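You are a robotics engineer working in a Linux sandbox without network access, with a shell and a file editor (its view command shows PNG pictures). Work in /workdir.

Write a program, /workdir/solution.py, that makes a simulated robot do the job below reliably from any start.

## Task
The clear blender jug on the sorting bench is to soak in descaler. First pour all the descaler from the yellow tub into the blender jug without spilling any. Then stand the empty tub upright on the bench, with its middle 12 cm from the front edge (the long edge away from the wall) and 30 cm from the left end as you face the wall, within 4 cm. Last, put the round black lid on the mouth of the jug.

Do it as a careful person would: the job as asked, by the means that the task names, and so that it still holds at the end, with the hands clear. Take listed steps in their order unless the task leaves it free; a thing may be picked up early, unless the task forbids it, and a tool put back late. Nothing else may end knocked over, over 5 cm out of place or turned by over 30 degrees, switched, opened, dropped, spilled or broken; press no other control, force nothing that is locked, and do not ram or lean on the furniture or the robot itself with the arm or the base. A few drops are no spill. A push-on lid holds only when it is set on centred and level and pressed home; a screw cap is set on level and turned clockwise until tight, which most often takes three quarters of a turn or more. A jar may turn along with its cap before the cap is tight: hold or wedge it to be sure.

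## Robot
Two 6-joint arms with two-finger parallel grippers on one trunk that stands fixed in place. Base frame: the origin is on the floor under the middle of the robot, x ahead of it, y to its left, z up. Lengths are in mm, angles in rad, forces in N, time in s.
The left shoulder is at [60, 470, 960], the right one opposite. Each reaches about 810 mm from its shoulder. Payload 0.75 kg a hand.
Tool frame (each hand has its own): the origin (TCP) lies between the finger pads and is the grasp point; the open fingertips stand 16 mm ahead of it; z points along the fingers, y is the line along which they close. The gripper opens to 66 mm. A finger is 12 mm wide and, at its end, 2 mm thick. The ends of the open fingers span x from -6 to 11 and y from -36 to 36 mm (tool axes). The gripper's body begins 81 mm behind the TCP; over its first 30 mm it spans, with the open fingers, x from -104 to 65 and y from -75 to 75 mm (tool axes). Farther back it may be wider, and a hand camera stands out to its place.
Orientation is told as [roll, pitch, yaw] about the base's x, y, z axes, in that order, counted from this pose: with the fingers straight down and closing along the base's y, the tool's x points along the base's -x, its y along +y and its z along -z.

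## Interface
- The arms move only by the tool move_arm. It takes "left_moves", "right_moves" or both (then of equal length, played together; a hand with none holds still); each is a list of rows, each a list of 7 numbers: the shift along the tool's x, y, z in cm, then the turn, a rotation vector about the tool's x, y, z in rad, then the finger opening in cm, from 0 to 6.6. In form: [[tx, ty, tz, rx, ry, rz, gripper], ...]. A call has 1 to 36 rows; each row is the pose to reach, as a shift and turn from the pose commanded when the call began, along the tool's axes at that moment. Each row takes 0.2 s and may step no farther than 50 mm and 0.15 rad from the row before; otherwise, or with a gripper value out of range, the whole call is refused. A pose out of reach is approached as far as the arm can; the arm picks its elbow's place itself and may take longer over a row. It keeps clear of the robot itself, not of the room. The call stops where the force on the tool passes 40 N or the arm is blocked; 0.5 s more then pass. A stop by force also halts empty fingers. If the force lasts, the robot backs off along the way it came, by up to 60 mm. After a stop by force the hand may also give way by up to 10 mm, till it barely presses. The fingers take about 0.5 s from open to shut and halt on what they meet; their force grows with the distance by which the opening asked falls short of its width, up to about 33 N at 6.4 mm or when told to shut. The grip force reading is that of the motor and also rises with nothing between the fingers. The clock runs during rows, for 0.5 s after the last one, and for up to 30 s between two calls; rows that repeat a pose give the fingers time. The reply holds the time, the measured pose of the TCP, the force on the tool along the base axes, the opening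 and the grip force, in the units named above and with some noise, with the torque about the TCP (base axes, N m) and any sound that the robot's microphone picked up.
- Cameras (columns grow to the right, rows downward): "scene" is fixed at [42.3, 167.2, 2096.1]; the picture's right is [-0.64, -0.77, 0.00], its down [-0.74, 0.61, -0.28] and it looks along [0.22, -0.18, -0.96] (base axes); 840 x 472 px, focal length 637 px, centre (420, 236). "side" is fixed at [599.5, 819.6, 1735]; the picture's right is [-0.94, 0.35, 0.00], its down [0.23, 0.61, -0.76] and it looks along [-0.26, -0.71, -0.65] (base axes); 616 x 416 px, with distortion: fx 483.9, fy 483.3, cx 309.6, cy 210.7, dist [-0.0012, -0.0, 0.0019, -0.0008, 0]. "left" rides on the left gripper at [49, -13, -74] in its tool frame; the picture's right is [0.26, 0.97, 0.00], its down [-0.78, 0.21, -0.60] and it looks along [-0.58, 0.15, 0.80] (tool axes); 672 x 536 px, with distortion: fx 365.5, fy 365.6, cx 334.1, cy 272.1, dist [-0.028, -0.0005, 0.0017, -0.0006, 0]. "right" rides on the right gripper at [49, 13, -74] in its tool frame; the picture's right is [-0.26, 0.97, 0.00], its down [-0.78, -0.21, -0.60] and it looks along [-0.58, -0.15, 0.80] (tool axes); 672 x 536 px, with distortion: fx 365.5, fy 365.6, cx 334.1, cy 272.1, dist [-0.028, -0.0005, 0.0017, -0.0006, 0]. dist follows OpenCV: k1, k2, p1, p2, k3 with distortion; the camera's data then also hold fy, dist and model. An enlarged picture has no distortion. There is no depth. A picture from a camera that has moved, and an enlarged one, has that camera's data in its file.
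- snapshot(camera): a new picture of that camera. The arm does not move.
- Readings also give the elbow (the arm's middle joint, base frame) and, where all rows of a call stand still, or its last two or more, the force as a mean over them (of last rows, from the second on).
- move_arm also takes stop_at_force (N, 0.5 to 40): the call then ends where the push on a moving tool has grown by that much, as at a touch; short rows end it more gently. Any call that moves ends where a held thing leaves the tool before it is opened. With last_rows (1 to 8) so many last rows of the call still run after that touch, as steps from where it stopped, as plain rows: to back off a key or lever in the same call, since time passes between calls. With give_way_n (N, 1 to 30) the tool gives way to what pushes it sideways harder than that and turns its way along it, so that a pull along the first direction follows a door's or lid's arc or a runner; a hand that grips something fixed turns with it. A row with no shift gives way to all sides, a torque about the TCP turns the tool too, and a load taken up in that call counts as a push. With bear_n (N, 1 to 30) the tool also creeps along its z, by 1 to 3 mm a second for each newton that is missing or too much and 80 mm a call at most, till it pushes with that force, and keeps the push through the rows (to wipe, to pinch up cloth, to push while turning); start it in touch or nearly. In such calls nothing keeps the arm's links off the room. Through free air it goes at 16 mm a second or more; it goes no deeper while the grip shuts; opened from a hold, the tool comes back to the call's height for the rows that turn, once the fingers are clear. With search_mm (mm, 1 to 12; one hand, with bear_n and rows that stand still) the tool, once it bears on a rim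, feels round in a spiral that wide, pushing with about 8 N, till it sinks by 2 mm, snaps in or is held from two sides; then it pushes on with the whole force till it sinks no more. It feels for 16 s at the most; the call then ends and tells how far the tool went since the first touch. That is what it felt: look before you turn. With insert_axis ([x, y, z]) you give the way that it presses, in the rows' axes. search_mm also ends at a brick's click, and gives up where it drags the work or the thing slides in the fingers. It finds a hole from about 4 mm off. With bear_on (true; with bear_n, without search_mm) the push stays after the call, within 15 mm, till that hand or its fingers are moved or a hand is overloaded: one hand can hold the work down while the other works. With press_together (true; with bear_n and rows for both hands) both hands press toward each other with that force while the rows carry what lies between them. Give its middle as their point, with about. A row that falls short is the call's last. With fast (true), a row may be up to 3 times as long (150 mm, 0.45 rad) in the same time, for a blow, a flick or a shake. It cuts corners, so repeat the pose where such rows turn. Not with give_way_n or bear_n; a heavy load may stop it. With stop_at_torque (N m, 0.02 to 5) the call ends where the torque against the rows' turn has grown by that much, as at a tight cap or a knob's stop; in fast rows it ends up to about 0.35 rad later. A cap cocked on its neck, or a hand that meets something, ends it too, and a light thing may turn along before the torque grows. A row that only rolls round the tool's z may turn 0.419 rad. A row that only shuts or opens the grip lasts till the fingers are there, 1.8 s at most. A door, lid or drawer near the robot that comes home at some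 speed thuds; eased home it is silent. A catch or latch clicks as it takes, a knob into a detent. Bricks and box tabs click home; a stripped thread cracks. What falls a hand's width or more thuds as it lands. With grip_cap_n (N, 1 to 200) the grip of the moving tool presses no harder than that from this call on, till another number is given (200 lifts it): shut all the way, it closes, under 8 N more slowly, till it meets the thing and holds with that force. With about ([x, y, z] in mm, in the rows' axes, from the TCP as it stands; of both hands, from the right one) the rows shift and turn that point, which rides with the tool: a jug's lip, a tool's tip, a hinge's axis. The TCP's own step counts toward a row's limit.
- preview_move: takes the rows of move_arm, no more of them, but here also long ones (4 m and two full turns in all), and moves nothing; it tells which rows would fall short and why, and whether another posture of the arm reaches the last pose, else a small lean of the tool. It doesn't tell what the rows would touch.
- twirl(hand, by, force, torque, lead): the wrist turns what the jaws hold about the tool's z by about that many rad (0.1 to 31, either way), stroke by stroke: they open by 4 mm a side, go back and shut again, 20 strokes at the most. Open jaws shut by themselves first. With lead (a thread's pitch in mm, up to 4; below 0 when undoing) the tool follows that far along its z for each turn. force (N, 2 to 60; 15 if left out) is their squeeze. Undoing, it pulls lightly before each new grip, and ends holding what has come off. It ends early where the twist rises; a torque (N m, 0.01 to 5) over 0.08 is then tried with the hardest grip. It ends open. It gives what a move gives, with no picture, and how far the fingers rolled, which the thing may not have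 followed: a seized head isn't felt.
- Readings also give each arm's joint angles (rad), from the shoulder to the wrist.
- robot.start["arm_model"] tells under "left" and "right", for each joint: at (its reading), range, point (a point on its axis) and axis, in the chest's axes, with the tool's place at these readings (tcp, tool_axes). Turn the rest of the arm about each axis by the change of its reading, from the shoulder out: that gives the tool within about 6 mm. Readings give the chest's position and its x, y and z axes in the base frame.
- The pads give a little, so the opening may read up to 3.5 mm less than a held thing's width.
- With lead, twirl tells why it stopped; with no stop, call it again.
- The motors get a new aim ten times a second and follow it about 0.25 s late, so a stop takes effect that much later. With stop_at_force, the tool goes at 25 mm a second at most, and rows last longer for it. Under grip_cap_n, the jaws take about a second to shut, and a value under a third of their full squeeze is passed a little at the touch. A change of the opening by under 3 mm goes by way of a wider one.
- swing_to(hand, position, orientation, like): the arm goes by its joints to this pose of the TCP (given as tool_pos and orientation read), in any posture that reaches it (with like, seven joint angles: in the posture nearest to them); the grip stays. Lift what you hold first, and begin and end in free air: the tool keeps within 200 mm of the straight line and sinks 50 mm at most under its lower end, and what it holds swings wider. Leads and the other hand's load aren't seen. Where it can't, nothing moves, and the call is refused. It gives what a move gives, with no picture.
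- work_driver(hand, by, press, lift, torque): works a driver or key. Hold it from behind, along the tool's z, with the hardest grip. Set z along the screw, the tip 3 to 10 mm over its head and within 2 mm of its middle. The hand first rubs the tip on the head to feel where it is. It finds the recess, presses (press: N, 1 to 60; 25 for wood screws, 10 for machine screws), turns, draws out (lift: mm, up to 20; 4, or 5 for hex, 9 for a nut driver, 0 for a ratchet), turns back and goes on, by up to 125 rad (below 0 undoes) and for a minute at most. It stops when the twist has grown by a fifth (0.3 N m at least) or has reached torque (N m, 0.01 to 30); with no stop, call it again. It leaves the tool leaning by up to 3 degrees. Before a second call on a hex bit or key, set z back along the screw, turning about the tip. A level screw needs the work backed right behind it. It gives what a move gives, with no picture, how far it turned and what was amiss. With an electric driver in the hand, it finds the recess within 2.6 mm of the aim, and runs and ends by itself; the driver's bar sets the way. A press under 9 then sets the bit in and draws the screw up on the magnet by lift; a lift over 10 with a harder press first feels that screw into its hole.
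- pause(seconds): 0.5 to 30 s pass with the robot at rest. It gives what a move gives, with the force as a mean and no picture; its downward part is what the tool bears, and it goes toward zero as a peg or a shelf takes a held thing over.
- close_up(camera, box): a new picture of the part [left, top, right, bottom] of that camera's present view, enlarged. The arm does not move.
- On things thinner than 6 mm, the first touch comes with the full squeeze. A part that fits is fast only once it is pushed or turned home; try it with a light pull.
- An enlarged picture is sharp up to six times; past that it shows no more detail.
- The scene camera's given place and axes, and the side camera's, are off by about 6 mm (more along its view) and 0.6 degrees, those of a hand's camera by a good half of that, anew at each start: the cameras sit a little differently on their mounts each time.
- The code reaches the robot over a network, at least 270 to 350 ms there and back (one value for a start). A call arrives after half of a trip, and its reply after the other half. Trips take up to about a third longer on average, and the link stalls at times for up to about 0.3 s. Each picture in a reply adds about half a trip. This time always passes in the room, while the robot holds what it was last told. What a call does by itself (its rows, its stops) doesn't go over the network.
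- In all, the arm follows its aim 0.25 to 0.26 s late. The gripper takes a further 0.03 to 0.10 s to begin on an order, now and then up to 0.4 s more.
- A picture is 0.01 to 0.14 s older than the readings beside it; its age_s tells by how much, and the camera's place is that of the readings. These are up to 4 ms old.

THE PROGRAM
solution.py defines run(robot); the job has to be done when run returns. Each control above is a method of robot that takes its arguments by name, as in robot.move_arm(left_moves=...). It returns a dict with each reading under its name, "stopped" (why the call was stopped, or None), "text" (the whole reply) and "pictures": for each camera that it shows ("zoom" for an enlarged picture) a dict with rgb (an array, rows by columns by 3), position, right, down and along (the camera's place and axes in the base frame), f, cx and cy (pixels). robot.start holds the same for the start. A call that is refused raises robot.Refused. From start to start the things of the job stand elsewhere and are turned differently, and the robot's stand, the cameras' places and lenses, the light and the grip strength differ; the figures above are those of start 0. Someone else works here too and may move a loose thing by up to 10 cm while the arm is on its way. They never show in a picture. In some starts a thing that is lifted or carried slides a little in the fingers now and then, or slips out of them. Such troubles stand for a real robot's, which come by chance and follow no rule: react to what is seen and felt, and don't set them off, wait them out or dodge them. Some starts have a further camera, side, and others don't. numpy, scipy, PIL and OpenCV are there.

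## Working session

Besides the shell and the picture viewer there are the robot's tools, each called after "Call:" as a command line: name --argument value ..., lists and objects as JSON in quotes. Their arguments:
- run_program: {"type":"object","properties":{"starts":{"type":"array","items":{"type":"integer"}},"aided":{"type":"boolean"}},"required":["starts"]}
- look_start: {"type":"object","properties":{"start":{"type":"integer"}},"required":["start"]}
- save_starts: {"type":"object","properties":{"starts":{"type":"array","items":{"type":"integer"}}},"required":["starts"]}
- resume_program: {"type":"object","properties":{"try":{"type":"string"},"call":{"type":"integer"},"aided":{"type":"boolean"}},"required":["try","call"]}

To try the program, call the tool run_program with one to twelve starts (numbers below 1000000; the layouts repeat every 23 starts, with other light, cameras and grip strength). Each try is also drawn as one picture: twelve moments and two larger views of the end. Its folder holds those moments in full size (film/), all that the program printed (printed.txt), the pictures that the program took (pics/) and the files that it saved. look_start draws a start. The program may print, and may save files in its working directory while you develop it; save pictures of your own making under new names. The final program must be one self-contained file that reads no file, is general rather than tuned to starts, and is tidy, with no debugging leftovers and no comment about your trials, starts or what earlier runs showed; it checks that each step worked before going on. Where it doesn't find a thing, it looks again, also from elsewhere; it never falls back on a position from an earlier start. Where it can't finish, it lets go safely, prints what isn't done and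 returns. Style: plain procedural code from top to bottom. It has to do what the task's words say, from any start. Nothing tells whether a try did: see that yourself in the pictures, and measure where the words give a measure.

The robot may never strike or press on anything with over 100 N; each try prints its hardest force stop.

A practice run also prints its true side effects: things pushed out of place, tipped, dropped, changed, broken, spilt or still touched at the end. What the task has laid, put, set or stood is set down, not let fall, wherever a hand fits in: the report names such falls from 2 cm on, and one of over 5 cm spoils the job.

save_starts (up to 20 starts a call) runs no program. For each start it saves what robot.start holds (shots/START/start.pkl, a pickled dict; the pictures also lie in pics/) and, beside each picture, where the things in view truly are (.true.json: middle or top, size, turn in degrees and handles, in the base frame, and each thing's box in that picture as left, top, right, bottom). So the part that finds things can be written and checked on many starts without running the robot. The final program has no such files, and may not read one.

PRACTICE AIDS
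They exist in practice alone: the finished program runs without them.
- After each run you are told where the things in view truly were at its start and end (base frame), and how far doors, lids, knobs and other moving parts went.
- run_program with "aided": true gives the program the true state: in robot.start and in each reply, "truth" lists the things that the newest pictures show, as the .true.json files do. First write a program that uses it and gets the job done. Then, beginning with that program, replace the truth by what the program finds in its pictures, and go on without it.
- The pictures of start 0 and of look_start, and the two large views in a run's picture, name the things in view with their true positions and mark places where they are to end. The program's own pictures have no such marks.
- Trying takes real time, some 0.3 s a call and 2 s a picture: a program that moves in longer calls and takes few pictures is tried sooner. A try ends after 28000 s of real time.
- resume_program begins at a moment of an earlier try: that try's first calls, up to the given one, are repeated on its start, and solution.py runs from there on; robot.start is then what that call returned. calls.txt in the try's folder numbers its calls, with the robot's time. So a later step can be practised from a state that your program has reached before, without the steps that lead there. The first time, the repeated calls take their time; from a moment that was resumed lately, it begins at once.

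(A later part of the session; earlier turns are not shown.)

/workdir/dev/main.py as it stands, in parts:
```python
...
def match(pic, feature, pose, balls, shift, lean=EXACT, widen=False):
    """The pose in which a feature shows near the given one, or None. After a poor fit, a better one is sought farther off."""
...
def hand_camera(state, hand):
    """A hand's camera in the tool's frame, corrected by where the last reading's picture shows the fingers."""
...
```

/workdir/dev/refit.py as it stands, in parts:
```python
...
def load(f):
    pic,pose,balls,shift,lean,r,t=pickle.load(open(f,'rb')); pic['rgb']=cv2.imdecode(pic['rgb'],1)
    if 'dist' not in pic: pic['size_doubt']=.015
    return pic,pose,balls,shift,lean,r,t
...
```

```bash
cd /workdir; cat solution.py; grep -n "16, .06)\|alike \*\* 2\|size_doubt" src/*.py | cut -c1-140; for s in 18 22; do echo "--- $s"; grep -v '^   #' runs/022_start$s/log.txt | cut -c1-150 | awk '/^choose lid/{c++} c>=1' | grep 'lid hand\|check_hold\|^sight' | head -24; done
```

```text
import sys; sys.path.insert(0,'/workdir/dev')
from harness import run
src/b_see.py:186:    spread = np.r_[np.broadcast_to(shift, 3), np.broadcast_to(lean, 3), pic.get('size_doubt', EXACT / 10)]
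src/c_plan.py:374:            plans.append(((.7 * min(first, rating) + .15 * (first + rating)) * .8 ** alike ** 2, hand, grip, pose, goal))
src/e_look.py:15:    return dict(reply['pictures']['zoom'], position=scene['position'], size_doubt=.015)
src/f_job.py:54:    seen = sight(state, hand, name, pose, 16, .06)
--- 18
 fit #136 lid hand q 0.80 n 171 d [-4.1 -7.1  1.8] [-0.2 -1.  -0. ] at [630.1   4.5 881.3] tilt 1.0 TRUE [630.   4. 879.] yaw 128.0 tilt 0
sight lid [628.8   4.7 880.3] TRUE [630.   4. 879.] yaw 128.0 tilt 0 bias [-0.5  0.6  0.5]
 fit #141 lid hand q 0.85 n 150 d [ 1.3 -2.6  1.2] [-0.1 -0.3  0. ] at [630.1   2.2 881.6] tilt 0.4 TRUE [630.   4. 879.] yaw 128.0 tilt 0
sight lid [629.8   2.3 881.4] TRUE [630.   4. 879.] yaw 128.0 tilt 0 bias [-0.7  0.8  0.8]
 fit #143 lid hand q 0.74 n 173 d [ 0.  -0.5  0.1] [-0.1  0.4  0. ] at [629.8   1.8 881.5] tilt 0.4 TRUE [630.   4. 879.] yaw 128.0 tilt 0
sight lid [630.1   2.  881.6] TRUE [630.   4. 879.] yaw 128.0 tilt 0 bias [-0.6  0.4  0.7]
 fit #145 lid hand q 0.75 n 150 d [ 0.6  0.2 -1.4] [-0. -0.  0.] at [630.7   2.1 880.2] tilt 0.1 TRUE [630.   4. 879.] yaw 128.0 tilt 0
sight lid [630.7   2.2 880.2] TRUE [630.   4. 879.] yaw 128.0 tilt 0 bias [-0.6  0.4  0.7]
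 fit #149 lid hand q 0.67 n 108 d [-1.7  0.  -0.1] [ 0.1 -1.9 -0.1] at [16.7 -0.1 15.5] tilt 121.1 TRUE [630.   4. 879.] yaw 128.0 tilt 0
 fit #149 lid hand q 0.71 n 132 d [-4.2 12.5 11. ] [-0.3  2.1  2. ] at [14.2 12.3 26.5] tilt 117.1 TRUE [630.   4. 879.] yaw 128.0 tilt 0
check_hold True: held lid [631.2   2.7 881.8] tilt 1.9 TRUE [630.   4. 879.] yaw 128.0 tilt 0 bias [-0.6  0.4  0.7] shift [ 0.2 27.4  0. ]
 fit #152 lid hand q 0.57 n 110 d [ 0.6 -0.3  0.4] [ 0.  -1.7 -0.1] at [17.3 -0.5 15.9] tilt 122.9 TRUE [631.   5. 913.] yaw 129.0 tilt 1
 fit #152 lid hand q 0.58 n 113 d [ 1.6 -0.5  0.7] [-0.3  1.5 -0. ] at [18.3 -0.6 16.2] tilt 119.7 TRUE [631.   5. 913.] yaw 129.0 tilt 1
check_hold True: held lid [631.6   3.5 914.1] tilt 4.1 TRUE [631.   5. 913.] yaw 129.0 tilt 1 bias [-0.6  0.4  0.7] shift [ 0.2 27.4  0. ]
 fit #157 lid hand q 0.73 n 106 d [ 0.9  0.1 -0.1] [-0.   0.5  0.1] at [18.3 -0.3 15.8] tilt 122.4 TRUE [ 374.  118. 1111.] yaw 148.0 tilt 3
 fit #157 lid hand q 0.53 n 122 d [ 3.2  0.5 -2.7] [-0.1  2.1  0.3] at [20.6  0.  13.1] tilt 120.8 TRUE [ 374.  118. 1111.] yaw 148.0 tilt 3
check_hold True: held lid [ 373.7  118.4 1110.8] tilt 0.8 TRUE [ 374.  118. 1111.] yaw 148.0 tilt 3 bias [-0.6  0.4  0.7] shift [ 3.2 25.8  0. ]
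 fit #160 lid hand q 0.78 n 114 d [-0.2  0.2 -0.1] [-0.1  0.   0.1] at [18.1 -0.2 15.6] tilt 122.4 TRUE [ 450.   78. 1106.] yaw 149.0 tilt 3
 fit #160 lid hand q 0.84 n 113 d [ 0.7  1.  -2.3] [-0.3  1.3  1. ] at [19.   0.6 13.4] tilt 121.1 TRUE [ 450.   78. 1106.] yaw 149.0 tilt 3
check_hold True: held lid [ 449.5   78.4 1106.2] tilt 0.5 TRUE [ 450.   78. 1106.] yaw 149.0 tilt 3 bias [-0.6  0.4  0.7] shift [ 3.2 25.8  0. ]
--- 22
 fit #130 lid hand q 0.83 n 150 d [-11.9   0.9  -6.4] [ 1.1  1.5 -0. ] at [599.4  14.6 873.1] tilt 1.8 TRUE [603.  10. 879.] yaw 157.0 tilt 0
sight lid [603.5  11.6 876.6] TRUE [603.  10. 879.] yaw 157.0 tilt 0 bias [-0.6 -1.7  0.4]
 fit #134 lid hand q 0.73 n 132 d [-1.8 -5.3  1.8] [-0.7 -0.2  0. ] at [601.7   6.2 878.4] tilt 0.7 TRUE [603.  10. 879.] yaw 157.0 tilt 0
sight lid [601.4   7.  877.8] TRUE [603.  10. 879.] yaw 157.0 tilt 0 bias [-0.7 -1.   0.5]
 fit #136 lid hand q 0.87 n 169 d [ 0.9 -0.1 -1. ] [0.2 0.  0. ] at [602.3   6.8 876.8] tilt 0.3 TRUE [603.  10. 879.] yaw 157.0 tilt 0
sight lid [602.3   6.6 876.9] TRUE [603.  10. 879.] yaw 157.0 tilt 0 bias [-0.6 -1.2  0.4]
 fit #138 lid hand q 0.97 n 151 d [-0.1  0.1 -1. ] [-0.   0.1 -0. ] at [602.3   6.7 875.8] tilt 0.1 TRUE [603.  10. 879.] yaw 157.0 tilt 0
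sight lid [602.3   6.7 875.8] TRUE [603.  10. 879.] yaw 157.0 tilt 0 bias [-0.7 -1.3  0.4]
 fit #142 lid hand q 0.74 n 115 d [-0.5  1.1 -0.5] [-0.5 -0.1  1. ] at [18.   0.4 14.8] tilt 119.2 TRUE [603.  10. 879.] yaw 158.0 tilt 0
 fit #142 lid hand q 0.50 n 130 d [-3.  -7.3  5.8] [-0.8  1.2 -4.8] at [15.5 -8.1 21.1] tilt 118.0 TRUE [603.  10. 879.] yaw 158.0 tilt 0
check_hold True: held lid [603.2   7.4 876.5] tilt 1.1 TRUE [603.  10. 879.] yaw 158.0 tilt 0 bias [-0.7 -1.3  0.4] shift [ 0.8 -4.   0. ]
 fit #145 lid hand q 0.66 n 114 d [-0.   0.  -0.2] [-0.  -0.8  0.1] at [18.   0.4 14.5] tilt 120.0 TRUE [604.  10. 911.] yaw 158.0 tilt 1
 fit #145 lid hand q 0.68 n 113 d [-0.3  0.1 -0.1] [-0.1 -0.7  0.2] at [17.7  0.5 14.7] tilt 119.9 TRUE [604.  10. 911.] yaw 158.0 tilt 1
check_hold True: held lid [603.4   7.5 907.8] tilt 1.3 TRUE [604.  10. 911.] yaw 158.0 tilt 1 bias [-0.7 -1.3  0.4] shift [ 0.8 -4.   0. ]
 fit #150 lid hand q 0.69 n 114 d [ 0.1 -0.1 -0.3] [-0.  -0.   0.1] at [18.1  0.3 14.2] tilt 120.0 TRUE [ 254.  221. 1111.] yaw 148.0 tilt 1
 fit #150 lid hand q 0.77 n 114 d [ 1.  -0.8 -0.4] [ 0.3 -2.8 -0.4] at [19.  -0.4 14.2] tilt 122.8 TRUE [ 254.  221. 1111.] yaw 148.0 tilt 1
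check_hold True: held lid [ 254.2  221.8 1106.3] tilt 0.6 TRUE [ 254.  221. 1111.] yaw 148.0 tilt 1 bias [-0.7 -1.3  0.4] shift [ 0.2 -5.9  0. ]
 fit #153 lid hand q 0.60 n 114 d [ 0.1 -0.1 -0.2] [ 0.  -0.1  0. ] at [18.2  0.2 14. ] tilt 120.2 TRUE [ 296.  139. 1112.] yaw 148.0 tilt 1
 fit #153 lid hand q 0.78 n 116 d [ 1.  -0.9 -0.1] [ 0.3 -3.1 -0.4] at [19.2 -0.6 14.1] tilt 123.1 TRUE [ 296.  139. 1112.] yaw 148.0 tilt 1
check_hold True: held lid [ 295.7  141.  1106.8] tilt 0.1 TRUE [ 296.  139. 1112.] yaw 148.0 tilt 1 bias [-0.7 -1.3  0.4] shift [ 0.2 -5.9  0. ]
```

```bash
mkdir -p /tmp/smoke && cd /tmp/smoke && python3 - <<'E'
import sys; sys.path.insert(0,'/workdir/dev')
import harness, pickle, cv2, numpy as np
M=harness.M
pic,pose,balls,shift,lean,r,t=pickle.load(open('/workdir/runs/022_start9/fit032_tub.pkl','rb')); pic['rgb']=cv2.imdecode(pic['rgb'],1); pic['size_doubt']=.015
print(M.match(pic,'tub',pose,balls,shift,lean,widen=True)[0])
st=pickle.load(open('/workdir/shots/3/start.pkl','rb')); M.hand_camera({'reading':st},'left')
print(open('log.txt').read())
E
cd /workdir; python3 -m pyflakes dev/main.py 2>&1 | head; rm -rf src_v5; cp -r src src_v5
```

```text
[ 439.1  -14.5 1138.5]
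 fit #0 tub scene q 0.87 n 82 d [-2.2  4.1 -2.3] [ 0.2 -3.2 -0.9] at [ 414.9  -10.  1170. ] tilt 38.0 
 fit #0 fingers hand q 1.00 n 120 d [-1.4 -2.9 -7.2] [-0.1  0.   0.2] at [-1.4 -2.9 95.8] tilt 0.1 
python3.13: No module named pyflakes
```

Call:
run_program --starts '[11,12,13,14,15,17,20,21,25,26]' --aided true

```text
start 11: the program ran to its end; ended at 388 s after 175 calls; force stops 0; side effects: none; picture: runs/023_start11/film.png
truly, at the start (base frame, mm): flat cell tub middle [297.0, -122.0, 900.0], turned 14.0 degrees; blender jug middle [286.0, 87.0, 963.0], turned 96.0 degrees; sorting bench top [480.0, -170.0, 860.0], turned -90.0 degrees; blender lid middle [612.0, -122.0, 879.0], turned -75.0 degrees; scrap scale tare button middle [266.0, -400.0, 924.0], slid to -0.0 (shut 0.0, open 2.0); scrap scale middle [370.0, -340.0, 990.0], turned -90.0 degrees; breaker board till switch middle [646.0, -305.0, 1235.0], turned to 44.0 degrees (shut 0.0, open 44.0); breaker board test switch middle [646.0, -255.0, 1235.0], turned to 44.0 degrees (shut 0.0, open 44.0); workshop light wall switch middle [714.0, -500.0, 1245.0], turned to 44.0 degrees (shut 0.0, open 44.0); breaker board motors switch middle [646.0, -205.0, 1235.0], turned to 44.0 degrees (shut 0.0, open 44.0)
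truly, at the end (base frame, mm): flat cell tub middle [323.0, -88.0, 900.0], turned 61.0 degrees; blender jug middle [286.0, 87.0, 963.0], turned 96.0 degrees; sorting bench top [480.0, -170.0, 860.0], turned -90.0 degrees; blender lid middle [288.0, 62.0, 1072.0], turned -41.0 degrees; scrap scale tare button middle [266.0, -400.0, 924.0], slid to -0.0 (shut 0.0, open 2.0); scrap scale middle [370.0, -340.0, 990.0], turned -90.0 degrees; breaker board till switch middle [646.0, -305.0, 1235.0], turned to 44.0 degrees (shut 0.0, open 44.0); breaker board test switch middle [646.0, -255.0, 1235.0], turned to 44.0 degrees (shut 0.0, open 44.0); workshop light wall switch middle [714.0, -500.0, 1245.0], turned to 44.0 degrees (shut 0.0, open 44.0); breaker board motors switch middle [646.0, -205.0, 1235.0], turned to 44.0 degrees (shut 0.0, open 44.0)
truly, parts that move: scrap scale tare button slides from 0 (shut) to 2 (open) mm: -0 at the start, -0 to -0 on the way, -0 at the end; breaker board till switch turns from 0 (shut) to 44 (open) degrees: 44 at the start, 44 to 44 on the way, 44 at the end; breaker board test switch turns from 0 (shut) to 44 (open) degrees: 44 at the start, 44 to 44 on the way, 44 at the end; workshop light wall switch turns from 0 (shut) to 44 (open) degrees: 44 at the start, 44 to 44 on the way, 44 at the end; breaker board motors switch turns from 0 (shut) to 44 (open) degrees: 44 at the start, 44 to 44 on the way, 44 at the end; breaker board desk switch turns from 0 (shut) to 44 (open) degrees: 44 at the start, 44 to 44 on the way, 44 at the end; breaker board video switch turns from 0 (shut) to 44 (open) degrees: 44 at the start, 44 to 44 on the way, 44 at the end; breaker board main switch turns from 0 (shut) to 44 (open) degrees: 44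 at the start, 44 to 44 on the way, 44 at the end
real 1442 s, calls 175

start 12: the program ran to its end; ended at 316 s after 142 calls; force stops 0; side effects: none; picture: runs/023_start12/film.png
truly, at the start (base frame, mm): flat cell tub middle [330.0, -149.0, 900.0], turned 31.0 degrees; blender jug middle [308.0, 68.0, 963.0], turned 172.0 degrees; sorting bench top [480.0, -220.0, 860.0], turned -90.0 degrees; blender lid middle [638.0, -97.0, 879.0], turned 166.0 degrees; scrap scale tare button middle [283.0, -450.0, 924.0], slid to -0.0 (shut 0.0, open 2.0); scrap scale middle [387.0, -390.0, 990.0], turned -90.0 degrees; breaker board till switch middle [646.0, -355.0, 1235.0], turned to 44.0 degrees (shut 0.0, open 44.0); breaker board test switch middle [646.0, -305.0, 1235.0], turned to 44.0 degrees (shut 0.0, open 44.0); breaker board motors switch middle [646.0, -255.0, 1235.0], turned to 44.0 degrees (shut 0.0, open 44.0); breaker board video switch middle [646.0, -205.0, 1235.0], turned to 44.0 degrees (shut 0.0, open 44.0)
truly, at the end (base frame, mm): flat cell tub middle [339.0, -145.0, 900.0], turned 30.0 degrees; blender jug middle [308.0, 68.0, 963.0], turned 172.0 degrees; sorting bench top [480.0, -220.0, 860.0], turned -90.0 degrees; blender lid middle [332.0, 67.0, 1072.0], turned -118.0 degrees; scrap scale tare button middle [283.0, -450.0, 924.0], slid to -0.0 (shut 0.0, open 2.0); scrap scale middle [387.0, -390.0, 990.0], turned -90.0 degrees; breaker board till switch middle [646.0, -355.0, 1235.0], turned to 44.0 degrees (shut 0.0, open 44.0); breaker board test switch middle [646.0, -305.0, 1235.0], turned to 44.0 degrees (shut 0.0, open 44.0); breaker board motors switch middle [646.0, -255.0, 1235.0], turned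 to 44.0 degrees (shut 0.0, open 44.0); breaker board video switch middle [646.0, -205.0, 1235.0], turned to 44.0 degrees (shut 0.0, open 44.0)
truly, parts that move: scrap scale tare button slides from 0 (shut) to 2 (open) mm: -0 at the start, -0 to -0 on the way, -0 at the end; breaker board till switch turns from 0 (shut) to 44 (open) degrees: 44 at the start, 44 to 44 on the way, 44 at the end; breaker board test switch turns from 0 (shut) to 44 (open) degrees: 44 at the start, 44 to 44 on the way, 44 at the end; breaker board motors switch turns from 0 (shut) to 44 (open) degrees: 44 at the start, 44 to 44 on the way, 44 at the end; breaker board video switch turns from 0 (shut) to 44 (open) degrees: 44 at the start, 44 to 44 on the way, 44 at the end; breaker board main switch turns from 0 (shut) to 44 (open) degrees: 44 at the start, 44 to 44 on the way, 44 at the end; breaker board desk switch turns from 0 (shut) to 44 (open) degrees: 44 at the start, 44 to 44 on the way, 44 at the end
real 1215 s, calls 142

start 13: the program ran to its end; ended at 305 s after 137 calls; force stops 0; side effects: none; picture: runs/023_start13/film.png
truly, at the start (base frame, mm): flat cell tub middle [427.0, -180.0, 900.0], turned -16.0 degrees; blender jug middle [403.0, 39.0, 963.0], turned -17.0 degrees; sorting bench top [480.0, -220.0, 860.0], turned -90.0 degrees; blender lid middle [638.0, -71.0, 879.0], turned 105.0 degrees; scrap scale tare button middle [331.0, -483.0, 924.0], slid to -0.0 (shut 0.0, open 2.0); scrap scale middle [435.0, -423.0, 990.0], turned -90.0 degrees; breaker board till switch middle [646.0, -355.0, 1235.0], turned to 44.0 degrees (shut 0.0, open 44.0); breaker board test switch middle [646.0, -305.0, 1235.0], turned to 44.0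 degrees (shut 0.0, open 44.0); breaker board motors switch middle [646.0, -255.0, 1235.0], turned to 44.0 degrees (shut 0.0, open 44.0); workshop light wall switch middle [714.0, -550.0, 1245.0], turned to 44.0 degrees (shut 0.0, open 44.0); breaker board video switch middle [646.0, -205.0, 1235.0], turned to 44.0 degrees (shut 0.0, open 44.0)
truly, at the end (base frame, mm): flat cell tub middle [335.0, -150.0, 900.0], turned -60.0 degrees; blender jug middle [403.0, 39.0, 963.0], turned -16.0 degrees; sorting bench top [480.0, -220.0, 860.0], turned -90.0 degrees; blender lid middle [380.0, 44.0, 1072.0], turned 106.0 degrees; scrap scale tare button middle [331.0, -483.0, 924.0], slid to -0.0 (shut 0.0, open 2.0); scrap scale middle [435.0, -423.0, 990.0], turned -90.0 degrees; breaker board till switch middle [646.0, -355.0, 1235.0], turned to 44.0 degrees (shut 0.0, open 44.0); breaker board test switch middle [646.0, -305.0, 1235.0], turned to 44.0 degrees (shut 0.0, open 44.0); breaker board motors switch middle [646.0, -255.0, 1235.0], turned to 44.0 degrees (shut 0.0, open 44.0); workshop light wall switch middle [714.0, -550.0, 1245.0], turned to 44.0 degrees (shut 0.0, open 44.0); breaker board video switch middle [646.0, -205.0, 1235.0], turned to 44.0 degrees (shut 0.0, open 44.0)
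truly, parts that move: scrap scale tare button slides from 0 (shut) to 2 (open) mm: -0 at the start, -0 to -0 on the way, -0 at the end; breaker board till switch turns from 0 (shut) to 44 (open) degrees: 44 at the start, 44 to 44 on the way, 44 at the end; breaker board test switch turns from 0 (shut) to 44 (open) degrees: 44 at the start, 44 to 44 on the way, 44 at the end; breaker board motors switch turns from 0 (shut) to 44 (open) degrees: 44 at the start, 44 to 44 on the way, 44 at the end; workshop light wall switch turns from 0 (shut) to 44 (open) degrees: 44 at the start, 44 to 44 on the way, 44 at the end; breaker board video switch turns from 0 (shut) to 44 (open) degrees: 44 at the start, 44 to 44 on the way, 44 at the end; breaker board desk switch turns from 0 (shut) to 44 (open) degrees: 44 at the start, 44 to 44 on the way, 44 at the end; breaker board main switch turns from 0 (shut) to 44 (open) degrees: 44 at the start, 44 to 44 on the way, 44 at the end
real 1166 s, calls 137

start 14: the program ran to its end; ended at 306 s after 137 calls; force stops 0; side effects: none; picture: runs/023_start14/film.png
truly, at the start (base frame, mm): flat cell tub middle [368.0, -44.0, 900.0], turned 138.0 degrees; blender jug middle [315.0, 134.0, 963.0], turned -173.0 degrees; sorting bench top [480.0, -120.0, 860.0], turned -90.0 degrees; blender lid middle [582.0, 83.0, 879.0], turned 18.0 degrees; scrap scale tare button middle [269.0, -350.0, 924.0], slid to -0.0 (shut 0.0, open 2.0); scrap scale middle [373.0, -290.0, 990.0], turned -90.0 degrees; breaker board till switch middle [646.0, -255.0, 1235.0], turned to 44.0 degrees (shut 0.0, open 44.0); breaker board test switch middle [646.0, -205.0, 1235.0], turned to 44.0 degrees (shut 0.0, open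 44.0)
truly, at the end (base frame, mm): flat cell tub middle [354.0, -52.0, 900.0], turned 150.0 degrees; blender jug middle [315.0, 134.0, 963.0], turned -174.0 degrees; sorting bench top [480.0, -120.0, 860.0], turned -90.0 degrees; blender lid middle [340.0, 136.0, 1072.0], turned -32.0 degrees; scrap scale tare button middle [269.0, -350.0, 924.0], slid to -0.0 (shut 0.0, open 2.0); scrap scale middle [373.0, -290.0, 990.0], turned -90.0 degrees; breaker board till switch middle [646.0, -255.0, 1235.0], turned to 44.0 degrees (shut 0.0, open 44.0); breaker board test switch middle [646.0, -205.0, 1235.0], turned to 44.0 degrees (shut 0.0, open 44.0)
truly, parts that move: scrap scale tare button slides from 0 (shut) to 2 (open) mm: -0 at the start, -0 to -0 on the way, -0 at the end; breaker board till switch turns from 0 (shut) to 44 (open) degrees: 44 at the start, 44 to 44 on the way, 44 at the end; breaker board test switch turns from 0 (shut) to 44 (open) degrees: 44 at the start, 44 to 44 on the way, 44 at the end; breaker board main switch turns from 0 (shut) to 44 (open) degrees: 44 at the start, 44 to 44 on the way, 44 at the end; breaker board desk switch turns from 0 (shut) to 44 (open) degrees: 44 at the start, 44 to 44 on the way, 44 at the end; breaker board video switch turns from 0 (shut) to 44 (open) degrees: 44 at the start, 44 to 44 on the way, 44 at the end; breaker board motors switch turns from 0 (shut) to 44 (open) degrees: 44 at the start, 44 to 44 on the way, 44 at the end; workshop light wall switch turns from 0 (shut) to 44 (open) degrees: 44 at the start, 44 to 44 on the way, 44 at the end
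real 1192 s, calls 137

start 15: the program ran to its end; ended at 460 s after 193 calls; force stops 0; side effects: none; picture: runs/023_start15/film.png
truly, at the start (base frame, mm): flat cell tub middle [310.0, -113.0, 900.0], turned -20.0 degrees; blender jug middle [394.0, 111.0, 963.0], turned 53.0 degrees; sorting bench top [480.0, -170.0, 860.0], turned -90.0 degrees; blender lid middle [657.0, -60.0, 879.0], turned 143.0 degrees; scrap scale tare button middle [291.0, -400.0, 924.0], slid to -0.0 (shut 0.0, open 2.0); scrap scale middle [395.0, -340.0, 990.0], turned -90.0 degrees; breaker board till switch middle [646.0, -305.0, 1235.0], turned to 44.0 degrees (shut 0.0, open 44.0); breaker board test switch middle [646.0, -255.0, 1235.0], turned to 44.0 degrees (shut 0.0, open 44.0); workshop light wall switch middle [714.0, -500.0, 1245.0], turned to 44.0 degrees (shut 0.0, open 44.0); breaker board motors switch middle [646.0, -205.0, 1235.0], turned to 44.0 degrees (shut 0.0, open 44.0)
truly, at the end (base frame, mm): flat cell tub middle [328.0, -123.0, 900.0], turned 10.0 degrees; blender jug middle [394.0, 111.0, 963.0], turned 53.0 degrees; sorting bench top [480.0, -170.0, 860.0], turned -90.0 degrees; blender lid middle [381.0, 92.0, 1072.0], turned 174.0 degrees; scrap scale tare button middle [291.0, -400.0, 924.0], slid to -0.0 (shut 0.0, open 2.0); scrap scale middle [395.0, -340.0, 990.0], turned -90.0 degrees; breaker board till switch middle [646.0, -305.0, 1235.0], turned to 44.0 degrees (shut 0.0, open 44.0); breaker board test switch middle [646.0, -255.0, 1235.0], turned to 44.0 degrees (shut 0.0, open 44.0); workshop light wall switch middle [714.0, -500.0, 1245.0], turned to 44.0 degrees (shut 0.0, open 44.0); breaker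 board motors switch middle [646.0, -205.0, 1235.0], turned to 44.0 degrees (shut 0.0, open 44.0)
truly, parts that move: scrap scale tare button slides from 0 (shut) to 2 (open) mm: -0 at the start, -0 to -0 on the way, -0 at the end; breaker board till switch turns from 0 (shut) to 44 (open) degrees: 44 at the start, 44 to 44 on the way, 44 at the end; breaker board test switch turns from 0 (shut) to 44 (open) degrees: 44 at the start, 44 to 44 on the way, 44 at the end; workshop light wall switch turns from 0 (shut) to 44 (open) degrees: 44 at the start, 44 to 44 on the way, 44 at the end; breaker board motors switch turns from 0 (shut) to 44 (open) degrees: 44 at the start, 44 to 44 on the way, 44 at the end; breaker board main switch turns from 0 (shut) to 44 (open) degrees: 44 at the start, 44 to 44 on the way, 44 at the end; breaker board desk switch turns from 0 (shut) to 44 (open) degrees: 44 at the start, 44 to 44 on the way, 44 at the end; breaker board video switch turns from 0 (shut) to 44 (open) degrees: 44 at the start, 44 to 44 on the way, 44 at the end
Trouble: there is no clear route for the tub.
real 1661 s, calls 193

start 17: the program ran to its end; ended at 441 s after 182 calls; force stops 0; side effects: none; picture: runs/023_start17/film.png
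truly, at the start (base frame, mm): flat cell tub middle [450.0, -135.0, 900.0], turned -102.0 degrees; blender jug middle [394.0, 74.0, 963.0], turned -17.0 degrees; sorting bench top [480.0, -220.0, 860.0], turned -90.0 degrees; blender lid middle [648.0, -81.0, 879.0], turned 178.0 degrees; scrap scale tare button middle [276.0, -450.0, 924.0], slid to -0.0 (shut 0.0, open 2.0); scrap scale middle [380.0, -390.0, 990.0], turned -90.0 degrees; breaker board till switch middle [646.0, -355.0, 1235.0], turned to 44.0 degrees (shut 0.0, open 44.0); breaker board test switch middle [646.0, -305.0, 1235.0], turned to 44.0 degrees (shut 0.0, open 44.0); breaker board motors switch middle [646.0, -255.0, 1235.0], turned to 44.0 degrees (shut 0.0, open 44.0); workshop light wall switch middle [714.0, -550.0, 1245.0], turned to 44.0 degrees (shut 0.0, open 44.0); breaker board video switch middle [646.0, -205.0, 1235.0], turned to 44.0 degrees (shut 0.0, open 44.0)
truly, at the end (base frame, mm): flat cell tub middle [349.0, -148.0, 900.0], turned -60.0 degrees; blender jug middle [394.0, 74.0, 963.0], turned -17.0 degrees; sorting bench top [480.0, -220.0, 860.0], turned -90.0 degrees; blender lid middle [372.0, 82.0, 1072.0], turned -111.0 degrees; scrap scale tare button middle [276.0, -450.0, 924.0], slid to -0.0 (shut 0.0, open 2.0); scrap scale middle [380.0, -390.0, 990.0], turned -90.0 degrees; breaker board till switch middle [646.0, -355.0, 1235.0], turned to 44.0 degrees (shut 0.0, open 44.0); breaker board test switch middle [646.0, -305.0, 1235.0], turned to 44.0 degrees (shut 0.0, open 44.0); breaker board motors switch middle [646.0, -255.0, 1235.0], turned to 44.0 degrees (shut 0.0, open 44.0); workshop light wall switch middle [714.0, -550.0, 1245.0], turned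 to 44.0 degrees (shut 0.0, open 44.0); breaker board video switch middle [646.0, -205.0, 1235.0], turned to 44.0 degrees (shut 0.0, open 44.0)
truly, parts that move: scrap scale tare button slides from 0 (shut) to 2 (open) mm: -0 at the start, -0 to -0 on the way, -0 at the end; breaker board till switch turns from 0 (shut) to 44 (open) degrees: 44 at the start, 44 to 44 on the way, 44 at the end; breaker board test switch turns from 0 (shut) to 44 (open) degrees: 44 at the start, 44 to 44 on the way, 44 at the end; breaker board motors switch turns from 0 (shut) to 44 (open) degrees: 44 at the start, 44 to 44 on the way, 44 at the end; workshop light wall switch turns from 0 (shut) to 44 (open) degrees: 44 at the start, 44 to 44 on the way, 44 at the end; breaker board video switch turns from 0 (shut) to 44 (open) degrees: 44 at the start, 44 to 44 on the way, 44 at the end; breaker board desk switch turns from 0 (shut) to 44 (open) degrees: 44 at the start, 44 to 44 on the way, 44 at the end; breaker board main switch turns from 0 (shut) to 44 (open) degrees: 44 at the start, 44 to 44 on the way, 44 at the end
real 1557 s, calls 182

start 20: the program ran to its end; ended at 407 s after 184 calls; force stops 0; side effects: none; picture: runs/023_start20/film.png
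truly, at the start (base frame, mm): flat cell tub middle [387.0, -142.0, 900.0], turned -100.0 degrees; blender jug middle [377.0, 77.0, 963.0], turned 17.0 degrees; sorting bench top [480.0, -220.0, 860.0], turned -90.0 degrees; blender lid middle [645.0, -97.0, 879.0], turned 55.0 degrees; scrap scale tare button middle [299.0, -450.0, 924.0], slid to -0.0 (shut 0.0, open 2.0); scrap scale middle [403.0, -390.0, 990.0], turned -90.0 degrees; breaker board till switch middle [646.0, -355.0, 1235.0], turned to 44.0 degrees (shut 0.0, open 44.0); breaker board test switch middle [646.0, -305.0, 1235.0], turned to 44.0 degrees (shut 0.0, open 44.0); breaker board motors switch middle [646.0, -255.0, 1235.0], turned to 44.0 degrees (shut 0.0, open 44.0); breaker board video switch middle [646.0, -205.0, 1235.0], turned to 44.0 degrees (shut 0.0, open 44.0)
truly, at the end (base frame, mm): flat cell tub middle [354.0, -146.0, 900.0], turned 121.0 degrees; blender jug middle [377.0, 77.0, 963.0], turned 17.0 degrees; sorting bench top [480.0, -220.0, 860.0], turned -90.0 degrees; blender lid middle [352.0, 71.0, 1072.0], turned 84.0 degrees; scrap scale tare button middle [299.0, -450.0, 924.0], slid to -0.0 (shut 0.0, open 2.0); scrap scale middle [403.0, -390.0, 990.0], turned -90.0 degrees; breaker board till switch middle [646.0, -355.0, 1235.0], turned to 44.0 degrees (shut 0.0, open 44.0); breaker board test switch middle [646.0, -305.0, 1235.0], turned to 44.0 degrees (shut 0.0, open 44.0); breaker board motors switch middle [646.0, -255.0, 1235.0], turned to 44.0 degrees (shut 0.0, open 44.0); workshop light wall switch middle [714.0, -550.0, 1245.0], turned to 44.0 degrees (shut 0.0, open 44.0); breaker board video switch middle [646.0, -205.0, 1235.0], turned to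 44.0 degrees (shut 0.0, open 44.0)
truly, parts that move: scrap scale tare button slides from 0 (shut) to 2 (open) mm: -0 at the start, -0 to -0 on the way, -0 at the end; breaker board till switch turns from 0 (shut) to 44 (open) degrees: 44 at the start, 44 to 44 on the way, 44 at the end; breaker board test switch turns from 0 (shut) to 44 (open) degrees: 44 at the start, 44 to 44 on the way, 44 at the end; breaker board motors switch turns from 0 (shut) to 44 (open) degrees: 44 at the start, 44 to 44 on the way, 44 at the end; breaker board video switch turns from 0 (shut) to 44 (open) degrees: 44 at the start, 44 to 44 on the way, 44 at the end; breaker board desk switch turns from 0 (shut) to 44 (open) degrees: 44 at the start, 44 to 44 on the way, 44 at the end; breaker board main switch turns from 0 (shut) to 44 (open) degrees: 44 at the start, 44 to 44 on the way, 44 at the end; workshop light wall switch turns from 0 (shut) to 44 (open) degrees: 44 at the start, 44 to 44 on the way, 44 at the end
real 1515 s, calls 184

start 21: the program ran to its end; ended at 431 s after 196 calls; force stops 0; side effects: none; picture: runs/023_start21/film.png
truly, at the start (base frame, mm): flat cell tub middle [401.0, -173.0, 900.0], turned -90.0 degrees; blender jug middle [370.0, 74.0, 963.0], turned -83.0 degrees; sorting bench top [530.0, -220.0, 860.0], turned -90.0 degrees; blender lid middle [676.0, -197.0, 879.0], turned -1.0 degrees; scrap scale tare button middle [328.0, -450.0, 924.0], slid to -0.0 (shut 0.0, open 2.0); scrap scale middle [432.0, -390.0, 990.0], turned -90.0 degrees; breaker board till switch middle [696.0, -355.0, 1235.0], turned to 44.0 degrees (shut 0.0, open 44.0); breaker board test switch middle [696.0, -305.0, 1235.0],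 turned to 44.0 degrees (shut 0.0, open 44.0)
truly, at the end (base frame, mm): flat cell tub middle [394.0, -156.0, 900.0], turned -61.0 degrees; blender jug middle [370.0, 74.0, 963.0], turned -83.0 degrees; sorting bench top [530.0, -220.0, 860.0], turned -90.0 degrees; blender lid middle [368.0, 98.0, 1072.0], turned 70.0 degrees; scrap scale tare button middle [328.0, -450.0, 924.0], slid to -0.0 (shut 0.0, open 2.0); scrap scale middle [432.0, -390.0, 990.0], turned -90.0 degrees; breaker board till switch middle [696.0, -355.0, 1235.0], turned to 44.0 degrees (shut 0.0, open 44.0); breaker board test switch middle [696.0, -305.0, 1235.0], turned to 44.0 degrees (shut 0.0, open 44.0)
truly, parts that move: scrap scale tare button slides from 0 (shut) to 2 (open) mm: -0 at the start, -0 to -0 on the way, -0 at the end; breaker board till switch turns from 0 (shut) to 44 (open) degrees: 44 at the start, 44 to 44 on the way, 44 at the end; breaker board test switch turns from 0 (shut) to 44 (open) degrees: 44 at the start, 44 to 44 on the way, 44 at the end; breaker board motors switch turns from 0 (shut) to 44 (open) degrees: 44 at the start, 44 to 44 on the way, 44 at the end; breaker board video switch turns from 0 (shut) to 44 (open) degrees: 44 at the start, 44 to 44 on the way, 44 at the end; breaker board desk switch turns from 0 (shut) to 44 (open) degrees: 44 at the start, 44 to 44 on the way, 44 at the end; breaker board main switch turns from 0 (shut) to 44 (open) degrees: 44 at the start, 44 to 44 on the way, 44 at the end
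real 1499 s, calls 196

start 25: the program ran to its end; ended at 442 s after 188 calls; force stops 0; side effects: none; picture: runs/023_start25/film.png
truly, at the start (base frame, mm): flat cell tub middle [476.0, -200.0, 900.0], turned 0.0 degrees; blender jug middle [449.0, -4.0, 963.0], turned -56.0 degrees; sorting bench top [530.0, -270.0, 860.0], turned -90.0 degrees; blender lid middle [653.0, -109.0, 879.0], turned 173.0 degrees; scrap scale tare button middle [327.0, -500.0, 924.0], slid to -0.0 (shut 0.0, open 2.0); scrap scale middle [431.0, -440.0, 990.0], turned -90.0 degrees; breaker board till switch middle [696.0, -405.0, 1235.0], turned to 44.0 degrees (shut 0.0, open 44.0); breaker board test switch middle [696.0, -355.0, 1235.0], turned to 44.0 degrees (shut 0.0, open 44.0); breaker board motors switch middle [696.0, -305.0, 1235.0], turned to 44.0 degrees (shut 0.0, open 44.0)
truly, at the end (base frame, mm): flat cell tub middle [407.0, -202.0, 900.0], turned -80.0 degrees; blender jug middle [449.0, -4.0, 963.0], turned -56.0 degrees; sorting bench top [530.0, -270.0, 860.0], turned -90.0 degrees; blender lid middle [434.0, 19.0, 1072.0], turned -168.0 degrees; scrap scale tare button middle [327.0, -500.0, 924.0], slid to -0.0 (shut 0.0, open 2.0); scrap scale middle [431.0, -440.0, 990.0], turned -90.0 degrees; breaker board till switch middle [696.0, -405.0, 1235.0], turned to 44.0 degrees (shut 0.0, open 44.0); breaker board test switch middle [696.0, -355.0, 1235.0], turned to 44.0 degrees (shut 0.0, open 44.0); breaker board motors switch middle [696.0, -305.0, 1235.0], turned to 44.0 degrees (shut 0.0, open 44.0)
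truly, parts that move: scrap scale tare button slides from 0 (shut) to 2 (open) mm: -0 at the start, -0 to -0 on the way, -0 at the end; breaker board till switch turns from 0 (shut) to 44 (open) degrees: 44 at the start, 44 to 44 on the way, 44 at the end; breaker board test switch turns from 0 (shut) to 44 (open) degrees: 44 at the start, 44 to 44 on the way, 44 at the end; breaker board motors switch turns from 0 (shut) to 44 (open) degrees: 44 at the start, 44 to 44 on the way, 44 at the end; breaker board desk switch turns from 0 (shut) to 44 (open) degrees: 44 at the start, 44 to 44 on the way, 44 at the end; breaker board video switch turns from 0 (shut) to 44 (open) degrees: 44 at the start, 44 to 44 on the way, 44 at the end; breaker board main switch turns from 0 (shut) to 44 (open) degrees: 44 at the start, 44 to 44 on the way, 44 at the end
real 1554 s, calls 188

start 26: the program ran to its end; ended at 308 s after 146 calls; force stops 0; side effects: spilled 84 ml or g; spilled 84 ml, and the words allow no drop; something was spilt; picture: runs/023_start26/film.png
truly, at the start (base frame, mm): flat cell tub middle [543.0, -93.0, 900.0], turned 0.0 degrees; blender jug middle [415.0, 78.0, 963.0], turned -1.0 degrees; sorting bench top [707.0, -28.0, 860.0], turned -45.0 degrees; blender lid middle [715.0, 197.0, 879.0], turned -158.0 degrees; ball bearing middle [482.0, 219.0, 864.0], turned 39.0 degrees
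truly, at the end (base frame, mm): flat cell tub middle [552.0, -60.0, 900.0], turned -22.0 degrees; blender jug middle [415.0, 78.0, 963.0], turned -1.0 degrees; sorting bench top [707.0, -28.0, 860.0], turned -45.0 degrees; blender lid middle [390.0, 80.0, 1072.0], turned -162.0 degrees; ball bearing middle [482.0, 219.0, 864.0], turned 39.0 degrees
truly, parts that move: scrap scale tare button slides from 0 (shut) to 2 (open) mm: -0 at the start, -0 to -0 on the way, -0 at the end; breaker board video switch turns from 0 (shut) to 44 (open) degrees: 44 at the start, 44 to 44 on the way, 44 at the end; breaker board motors switch turns from 0 (shut) to 44 (open) degrees: 44 at the start, 44 to 44 on the way, 44 at the end; breaker board desk switch turns from 0 (shut) to 44 (open) degrees: 44 at the start, 44 to 44 on the way, 44 at the end; breaker board main switch turns from 0 (shut) to 44 (open) degrees: 44 at the start, 44 to 44 on the way, 44 at the end; breaker board test switch turns from 0 (shut) to 44 (open) degrees: 44 at the start, 44 to 44 on the way, 44 at the end; breaker board till switch turns from 0 (shut) to 44 (open) degrees: 44 at the start, 44 to 44 on the way, 44 at the end
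real 1297 s, calls 146
```

```bash
cd /workdir; cut -c1-185 runs/023_start26/log.txt | awk '/^choose tub/{c++} /== stand_tub/{c=0} c>=1' | grep -v 'survey' | tail -62
```

```text
sight tub [536.4 -89.9 890.5] TRUE [543. -93. 900.] yaw 0.0 tilt 0 bias [ 1.2 -4.1  1.3]
   #16 right n3 t51.5 [472.8 -77.2 923.1] miss [ 0.1  0.7 -0. ] 0.3 F [-16.3 -11.1   0.9] w 40.0 0.0 
 fit #17 tub hand q 1.00 n 70 d [-0.5 -0.1 -0.7] [-0.  0.  0.] at [535.8 -90.1 889.8] tilt 0.0 TRUE [543. -93. 900.] yaw 0.0 tilt 0
sight tub [535.9 -90.1 889.9] TRUE [543. -93. 900.] yaw 0.0 tilt 0 bias [ 1.2 -4.1  1.3]
   #18 right n3 t53.6 [471.8 -74.9 918.4] miss [-0.4 -0.7  0.5] 0.4 F [5.9 0.9 6.1] w 40.0 0.0 
   #19 right n4 t55.5 [471.7 -74.6 918.1] miss [-0.1  0.3 -0.3] 0.2 F [2.6 0.2 7.1] w 2.6 33.0 
 fit #20 tub hand q 0.98 n 43 d [ 0.2  0.5 -0.2] [-0.   0.1 -0. ] at [ 31.8 -63.5   6.8] tilt 130.7 TRUE [542. -94. 900.] yaw 0.0 tilt 0
check_hold True: held tub [535.3 -90.4 889.9] tilt 0.1 TRUE [542. -94. 900.] yaw 0.0 tilt 0 bias [ 1.2 -4.1  1.3] shift [-5.5 -7.9  0. ]
   #21 right n6 t58.1 [471.  -74.5 935.6] miss [ -0.7   0.1 -12.5] 1.8 F [ -1.4  -0.5 -11.9] w 2.6 33.3 
   #22 right n3 t59.5 [471.1 -73.5 946.4] miss [-0.6  1.1 -1.7] 0.8 F [21.9 14.1 -5.5] w 2.6 32.9 
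 fit #23 tub hand q 0.48 n 43 d [0.3 0.1 0.3] [-0.  -0.1  0. ] at [ 32.1 -63.4   7. ] tilt 130.8 TRUE [540. -93. 912.] yaw -1.0 tilt 2
 fit #23 tub hand q 0.55 n 45 d [1.4 0.2 0.6] [-0.1 -0.   0.1] at [ 33.2 -63.3   7.4] tilt 130.8 TRUE [540. -93. 912.] yaw -1.0 tilt 2
 fit #23 tub hand q 0.78 n 45 d [4.9 0.4 0.8] [-0.1 -0.3  0.2] at [ 36.7 -63.1   7.6] tilt 131.1 TRUE [540. -93. 912.] yaw -1.0 tilt 2
 fit #23 tub hand q 0.65 n 44 d [5.3 0.4 1.2] [-0.3 -0.8  0.3] at [ 37.1 -63.1   8. ] tilt 131.6 TRUE [540. -93. 912.] yaw -1.0 tilt 2
check_hold True: held tub [533.8 -92.6 913.4] tilt 0.7 TRUE [540. -93. 912.] yaw -1.0 tilt 2 bias [ 1.2 -4.1  1.3] shift [-5.5 -7.9  0. ]
 fit #24 tub scene q 1.00 n 87 d [ 5.2  1.8 -0.1] [ 0.1 -0.  -0.8] at [539.  -90.7 913.3] tilt 0.8 TRUE [540. -93. 912.] yaw -1.0 tilt 2
align_scene True: held tub [533.8 -92.6 913.4] tilt 0.7 TRUE [540. -93. 912.] yaw -1.0 tilt 2 bias [ 1.2 -4.1  1.3] shift [-10.7  -9.7   0. ]
== aim_tub #24
pour rating 0.15
== carry #24
   #25 right n3 t63.1 [470.  -75.2 950.1] miss [-1.1 -1.7 -2.3] 0.5 F [ -1.6   1.9 -12.9] w 2.6 33.4 
   #26 right n22 t75.8 [ 325.1  -95.5 1135.3] miss [-2.4 -2.  -0.8] 0.7 F [  0.4   1.  -13.7] w 2.6 33.0 
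   #27 right n22 t81.0 [ 179.    85.9 1211.7] miss [-1.9 -2.4  5.4] 0.9 F [-10.9 -23.5 -18.7] w 2.6 33.4 
 fit #28 tub hand q 0.49 n 45 d [0.3 0.3 0.4] [-0.  -0.1  0. ] at [ 37.  -62.8   8. ] tilt 131.1 TRUE [ 234.  101. 1170.] yaw 20.0 tilt 19
 fit #28 tub hand q 0.51 n 46 d [0.3 0.3 0.5] [-0.  -0.2  0.1] at [ 37.  -62.8   8.1] tilt 131.2 TRUE [ 234.  101. 1170.] yaw 20.0 tilt 19
 fit #28 tub hand q 0.75 n 47 d [3.3 0.5 0.9] [-0.1 -0.3  0.2] at [ 40.1 -62.6   8.5] tilt 131.3 TRUE [ 234.  101. 1170.] yaw 20.0 tilt 19
 fit #28 tub hand q 0.98 n 50 d [8.7 0.5 8.5] [-0.7 -0.5  0.6] at [ 45.5 -62.6  16. ] tilt 131.5 TRUE [ 234.  101. 1170.] yaw 20.0 tilt 19
check_hold True: held tub [ 237.    97.7 1159.3] tilt 15.0 TRUE [ 234.  101. 1170.] yaw 20.0 tilt 19 bias [ 1.2 -4.1  1.3] shift [-10.7  -9.7   0. ]
 fit #29 tub scene q 0.97 n 87 d [-8.7  1.1 -0.2] [ 0.1 -0.3  1. ] at [ 228.2   98.9 1159.1] tilt 14.9 TRUE [ 234.  101. 1171.] yaw 20.0 tilt 19
align_scene True: held tub [ 237.    97.7 1159.3] tilt 15.0 TRUE [ 234.  101. 1171.] yaw 20.0 tilt 19 bias [ 1.2 -4.1  1.3] shift [ -2.  -10.9   0. ]
== jug_has_stayed #29
 fit #30 cone scene q 1.00 n 57 d [1.3 0.6 0. ] [0. 0. 0.] at [394.3  76.8 963. ] tilt 0.0 TRUE [390.   78.4 963. ] yaw -1.0 tilt 0
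 fit #30 rim scene q 0.96 n 111 d [-1.2 -0.6 -0. ] [ 0. -0. -0.] at [393.1  76.2 963. ] tilt 0.0 TRUE [390.   78.4 963. ] yaw -1.0 tilt 0
   #31 right n10 t87.1 [ 237.9   87.4 1217.4] miss [-3.3  2.6  0.5] 0.6 F [-17.6 -26.4 -22.1] w 2.6 32.9 
== tip #31
   #32 right n13 t90.5 [ 266.7   60.6 1227.9] miss [ 3.8  1.6 -6.8] 0.8 F [17.8 22.2  7.5] w 2.6 33.0 
 fit #33 tub hand q 1.00 n 51 d [ 0.1 -0.1  0.4] [-0.  -0.1 -0. ] at [ 45.6 -62.8  16.4] tilt 131.6 TRUE [ 316.   86. 1184.] yaw 22.0 tilt 39
check_hold True: held tub [ 311.8   86.9 1168.2] tilt 34.8 TRUE [ 316.   86. 1184.] yaw 22.0 tilt 39 bias [ 1.2 -4.1  1.3] shift [ -2.  -10.9   0. ]
 fit #34 tub scene q 0.90 n 114 d [ 6.1 -0.2 -0.8] [ 2.1  1.  -0.3] at [ 317.9   86.7 1167.4] tilt 37.1 TRUE [ 316.   86. 1184.] yaw 21.0 tilt 39
align_scene True: held tub [ 311.8   86.9 1168.2] tilt 34.8 TRUE [ 316.   86. 1184.] yaw 21.0 tilt 39 bias [ 1.2 -4.1  1.3] shift [ -8.1 -10.7   0. ]
== jug_has_stayed #34
 fit #35 cone scene q 1.00 n 19 d [ 1.3  0.4 -0. ] [-0. -0. -0.] at [388.3  76.8 963. ] tilt 0.0 TRUE [390.   78.4 963. ] yaw -1.0 tilt 0
 fit #35 rim scene q 0.98 n 61 d [-1.5 -0.5 -0. ] [-0. -0. -0.] at [386.7  76.3 963. ] tilt 0.0 TRUE [390.   78.4 963. ] yaw -1.0 tilt 0
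   #36 right n3 t94.1 [ 259.3   58.5 1235.3] miss [ 2.5 -0.5  0.4] 0.3 F [19.9 21.3  8.1] w 2.6 33.5 
== empty_tub #36
== tip #36
   #37 right n36 t102.1 [ 290.7   11.1 1235.4] miss [-5.6 -0.8  7.2] 1.3 F [-1.5  0.3  3.4] w 2.5 32.6 
   #38 right n36 t110.1 [ 328.9  -26.4 1205.3] miss [ 2.3 -2.2  1.4] 0.8 F [-0.5 -0.9  4.2] w 2.3 32.7 
 fit #40 tub hand q 0.43 n 50 d [ 0.7 -0.3 -0.3] [ 0. -0. -0.] at [ 46.3 -63.1  16.1] tilt 131.7 TRUE [ 358.   35. 1183.] yaw 40.0 tilt 103
 fit #40 tub hand q 0.73 n 50 d [ 1.2 -1.  -1.1] [ 0.   0.2 -0.1] at [ 46.8 -63.8  15.3] tilt 131.5 TRUE [ 358.   35. 1183.] yaw 40.0 tilt 103
 fit #40 tub hand q 1.00 n 49 d [ 0.7 -1.4 -0.7] [ 0.2  0.6 -0.2] at [ 46.3 -64.2  15.7] tilt 131.0 TRUE [ 358.   35. 1183.] yaw 40.0 tilt 103
check_hold True: held tub [ 336.4   48.4 1173.9] tilt 103.7 TRUE [ 358.   35. 1183.] yaw 40.0 tilt 103 bias [ 1.2 -4.1  1.3] shift [ -8.1 -10.7   0. ]
 fit #41 tub scene q 1.00 n 144 d [ 18.5 -14.6  -0.1] [ 0.1 -0.5 -4.9] at [ 354.9   33.9 1173.8] tilt 103.5 TRUE [ 358.   35. 1182.] yaw 40.0 tilt 103
align_scene True: held tub [ 336.4   48.4 1173.9] tilt 103.7 TRUE [ 358.   35. 1182.] yaw 40.0 tilt 103 bias [ 1.2 -4.1  1.3] shift [-26.6   3.9   0. ]
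   #42 right n3 t118.3 [ 330.5  -23.  1207.9] miss [ 1.9  3.  -4.2] 0.5 F [ -0.7  -2.  -11.6] w 2.3 32.7 
   #43 right n3 t119.7 [ 325.8  -25.3 1213.6] miss [-2.8  0.7  1.5] 0.5 F [11.  11.6 -6.6] w 2.3 32.8 
== tip #43
   #44 right n24 t125.3 [ 271.1   35.1 1238.8] miss [ 3.7 -2.3 -2.7] 0.3 F [  1.3  -0.9 -10.8] w 2.3 33.1 
   #45 right n24 t130.9 [ 214.5   97.2 1232.8] miss [-0.9 -2.1  6.8] 0.8 F [-14.6 -27.3 -21.4] w 2.3 33.1 
 fit #46 tub hand q 1.00 n 52 d [1.  0.6 1.4] [-0.   0.2  0. ] at [ 47.3 -63.6  17.1] tilt 130.8 TRUE [ 271.  108. 1192.] yaw 20.0 tilt 16
check_hold True: held tub [ 273.6  109.8 1178.7] tilt 14.7 TRUE [ 271.  108. 1192.] yaw 20.0 tilt 16 bias [ 1.2 -4.1  1.3] shift [-26.6   3.9   0. ]
liquid False
```

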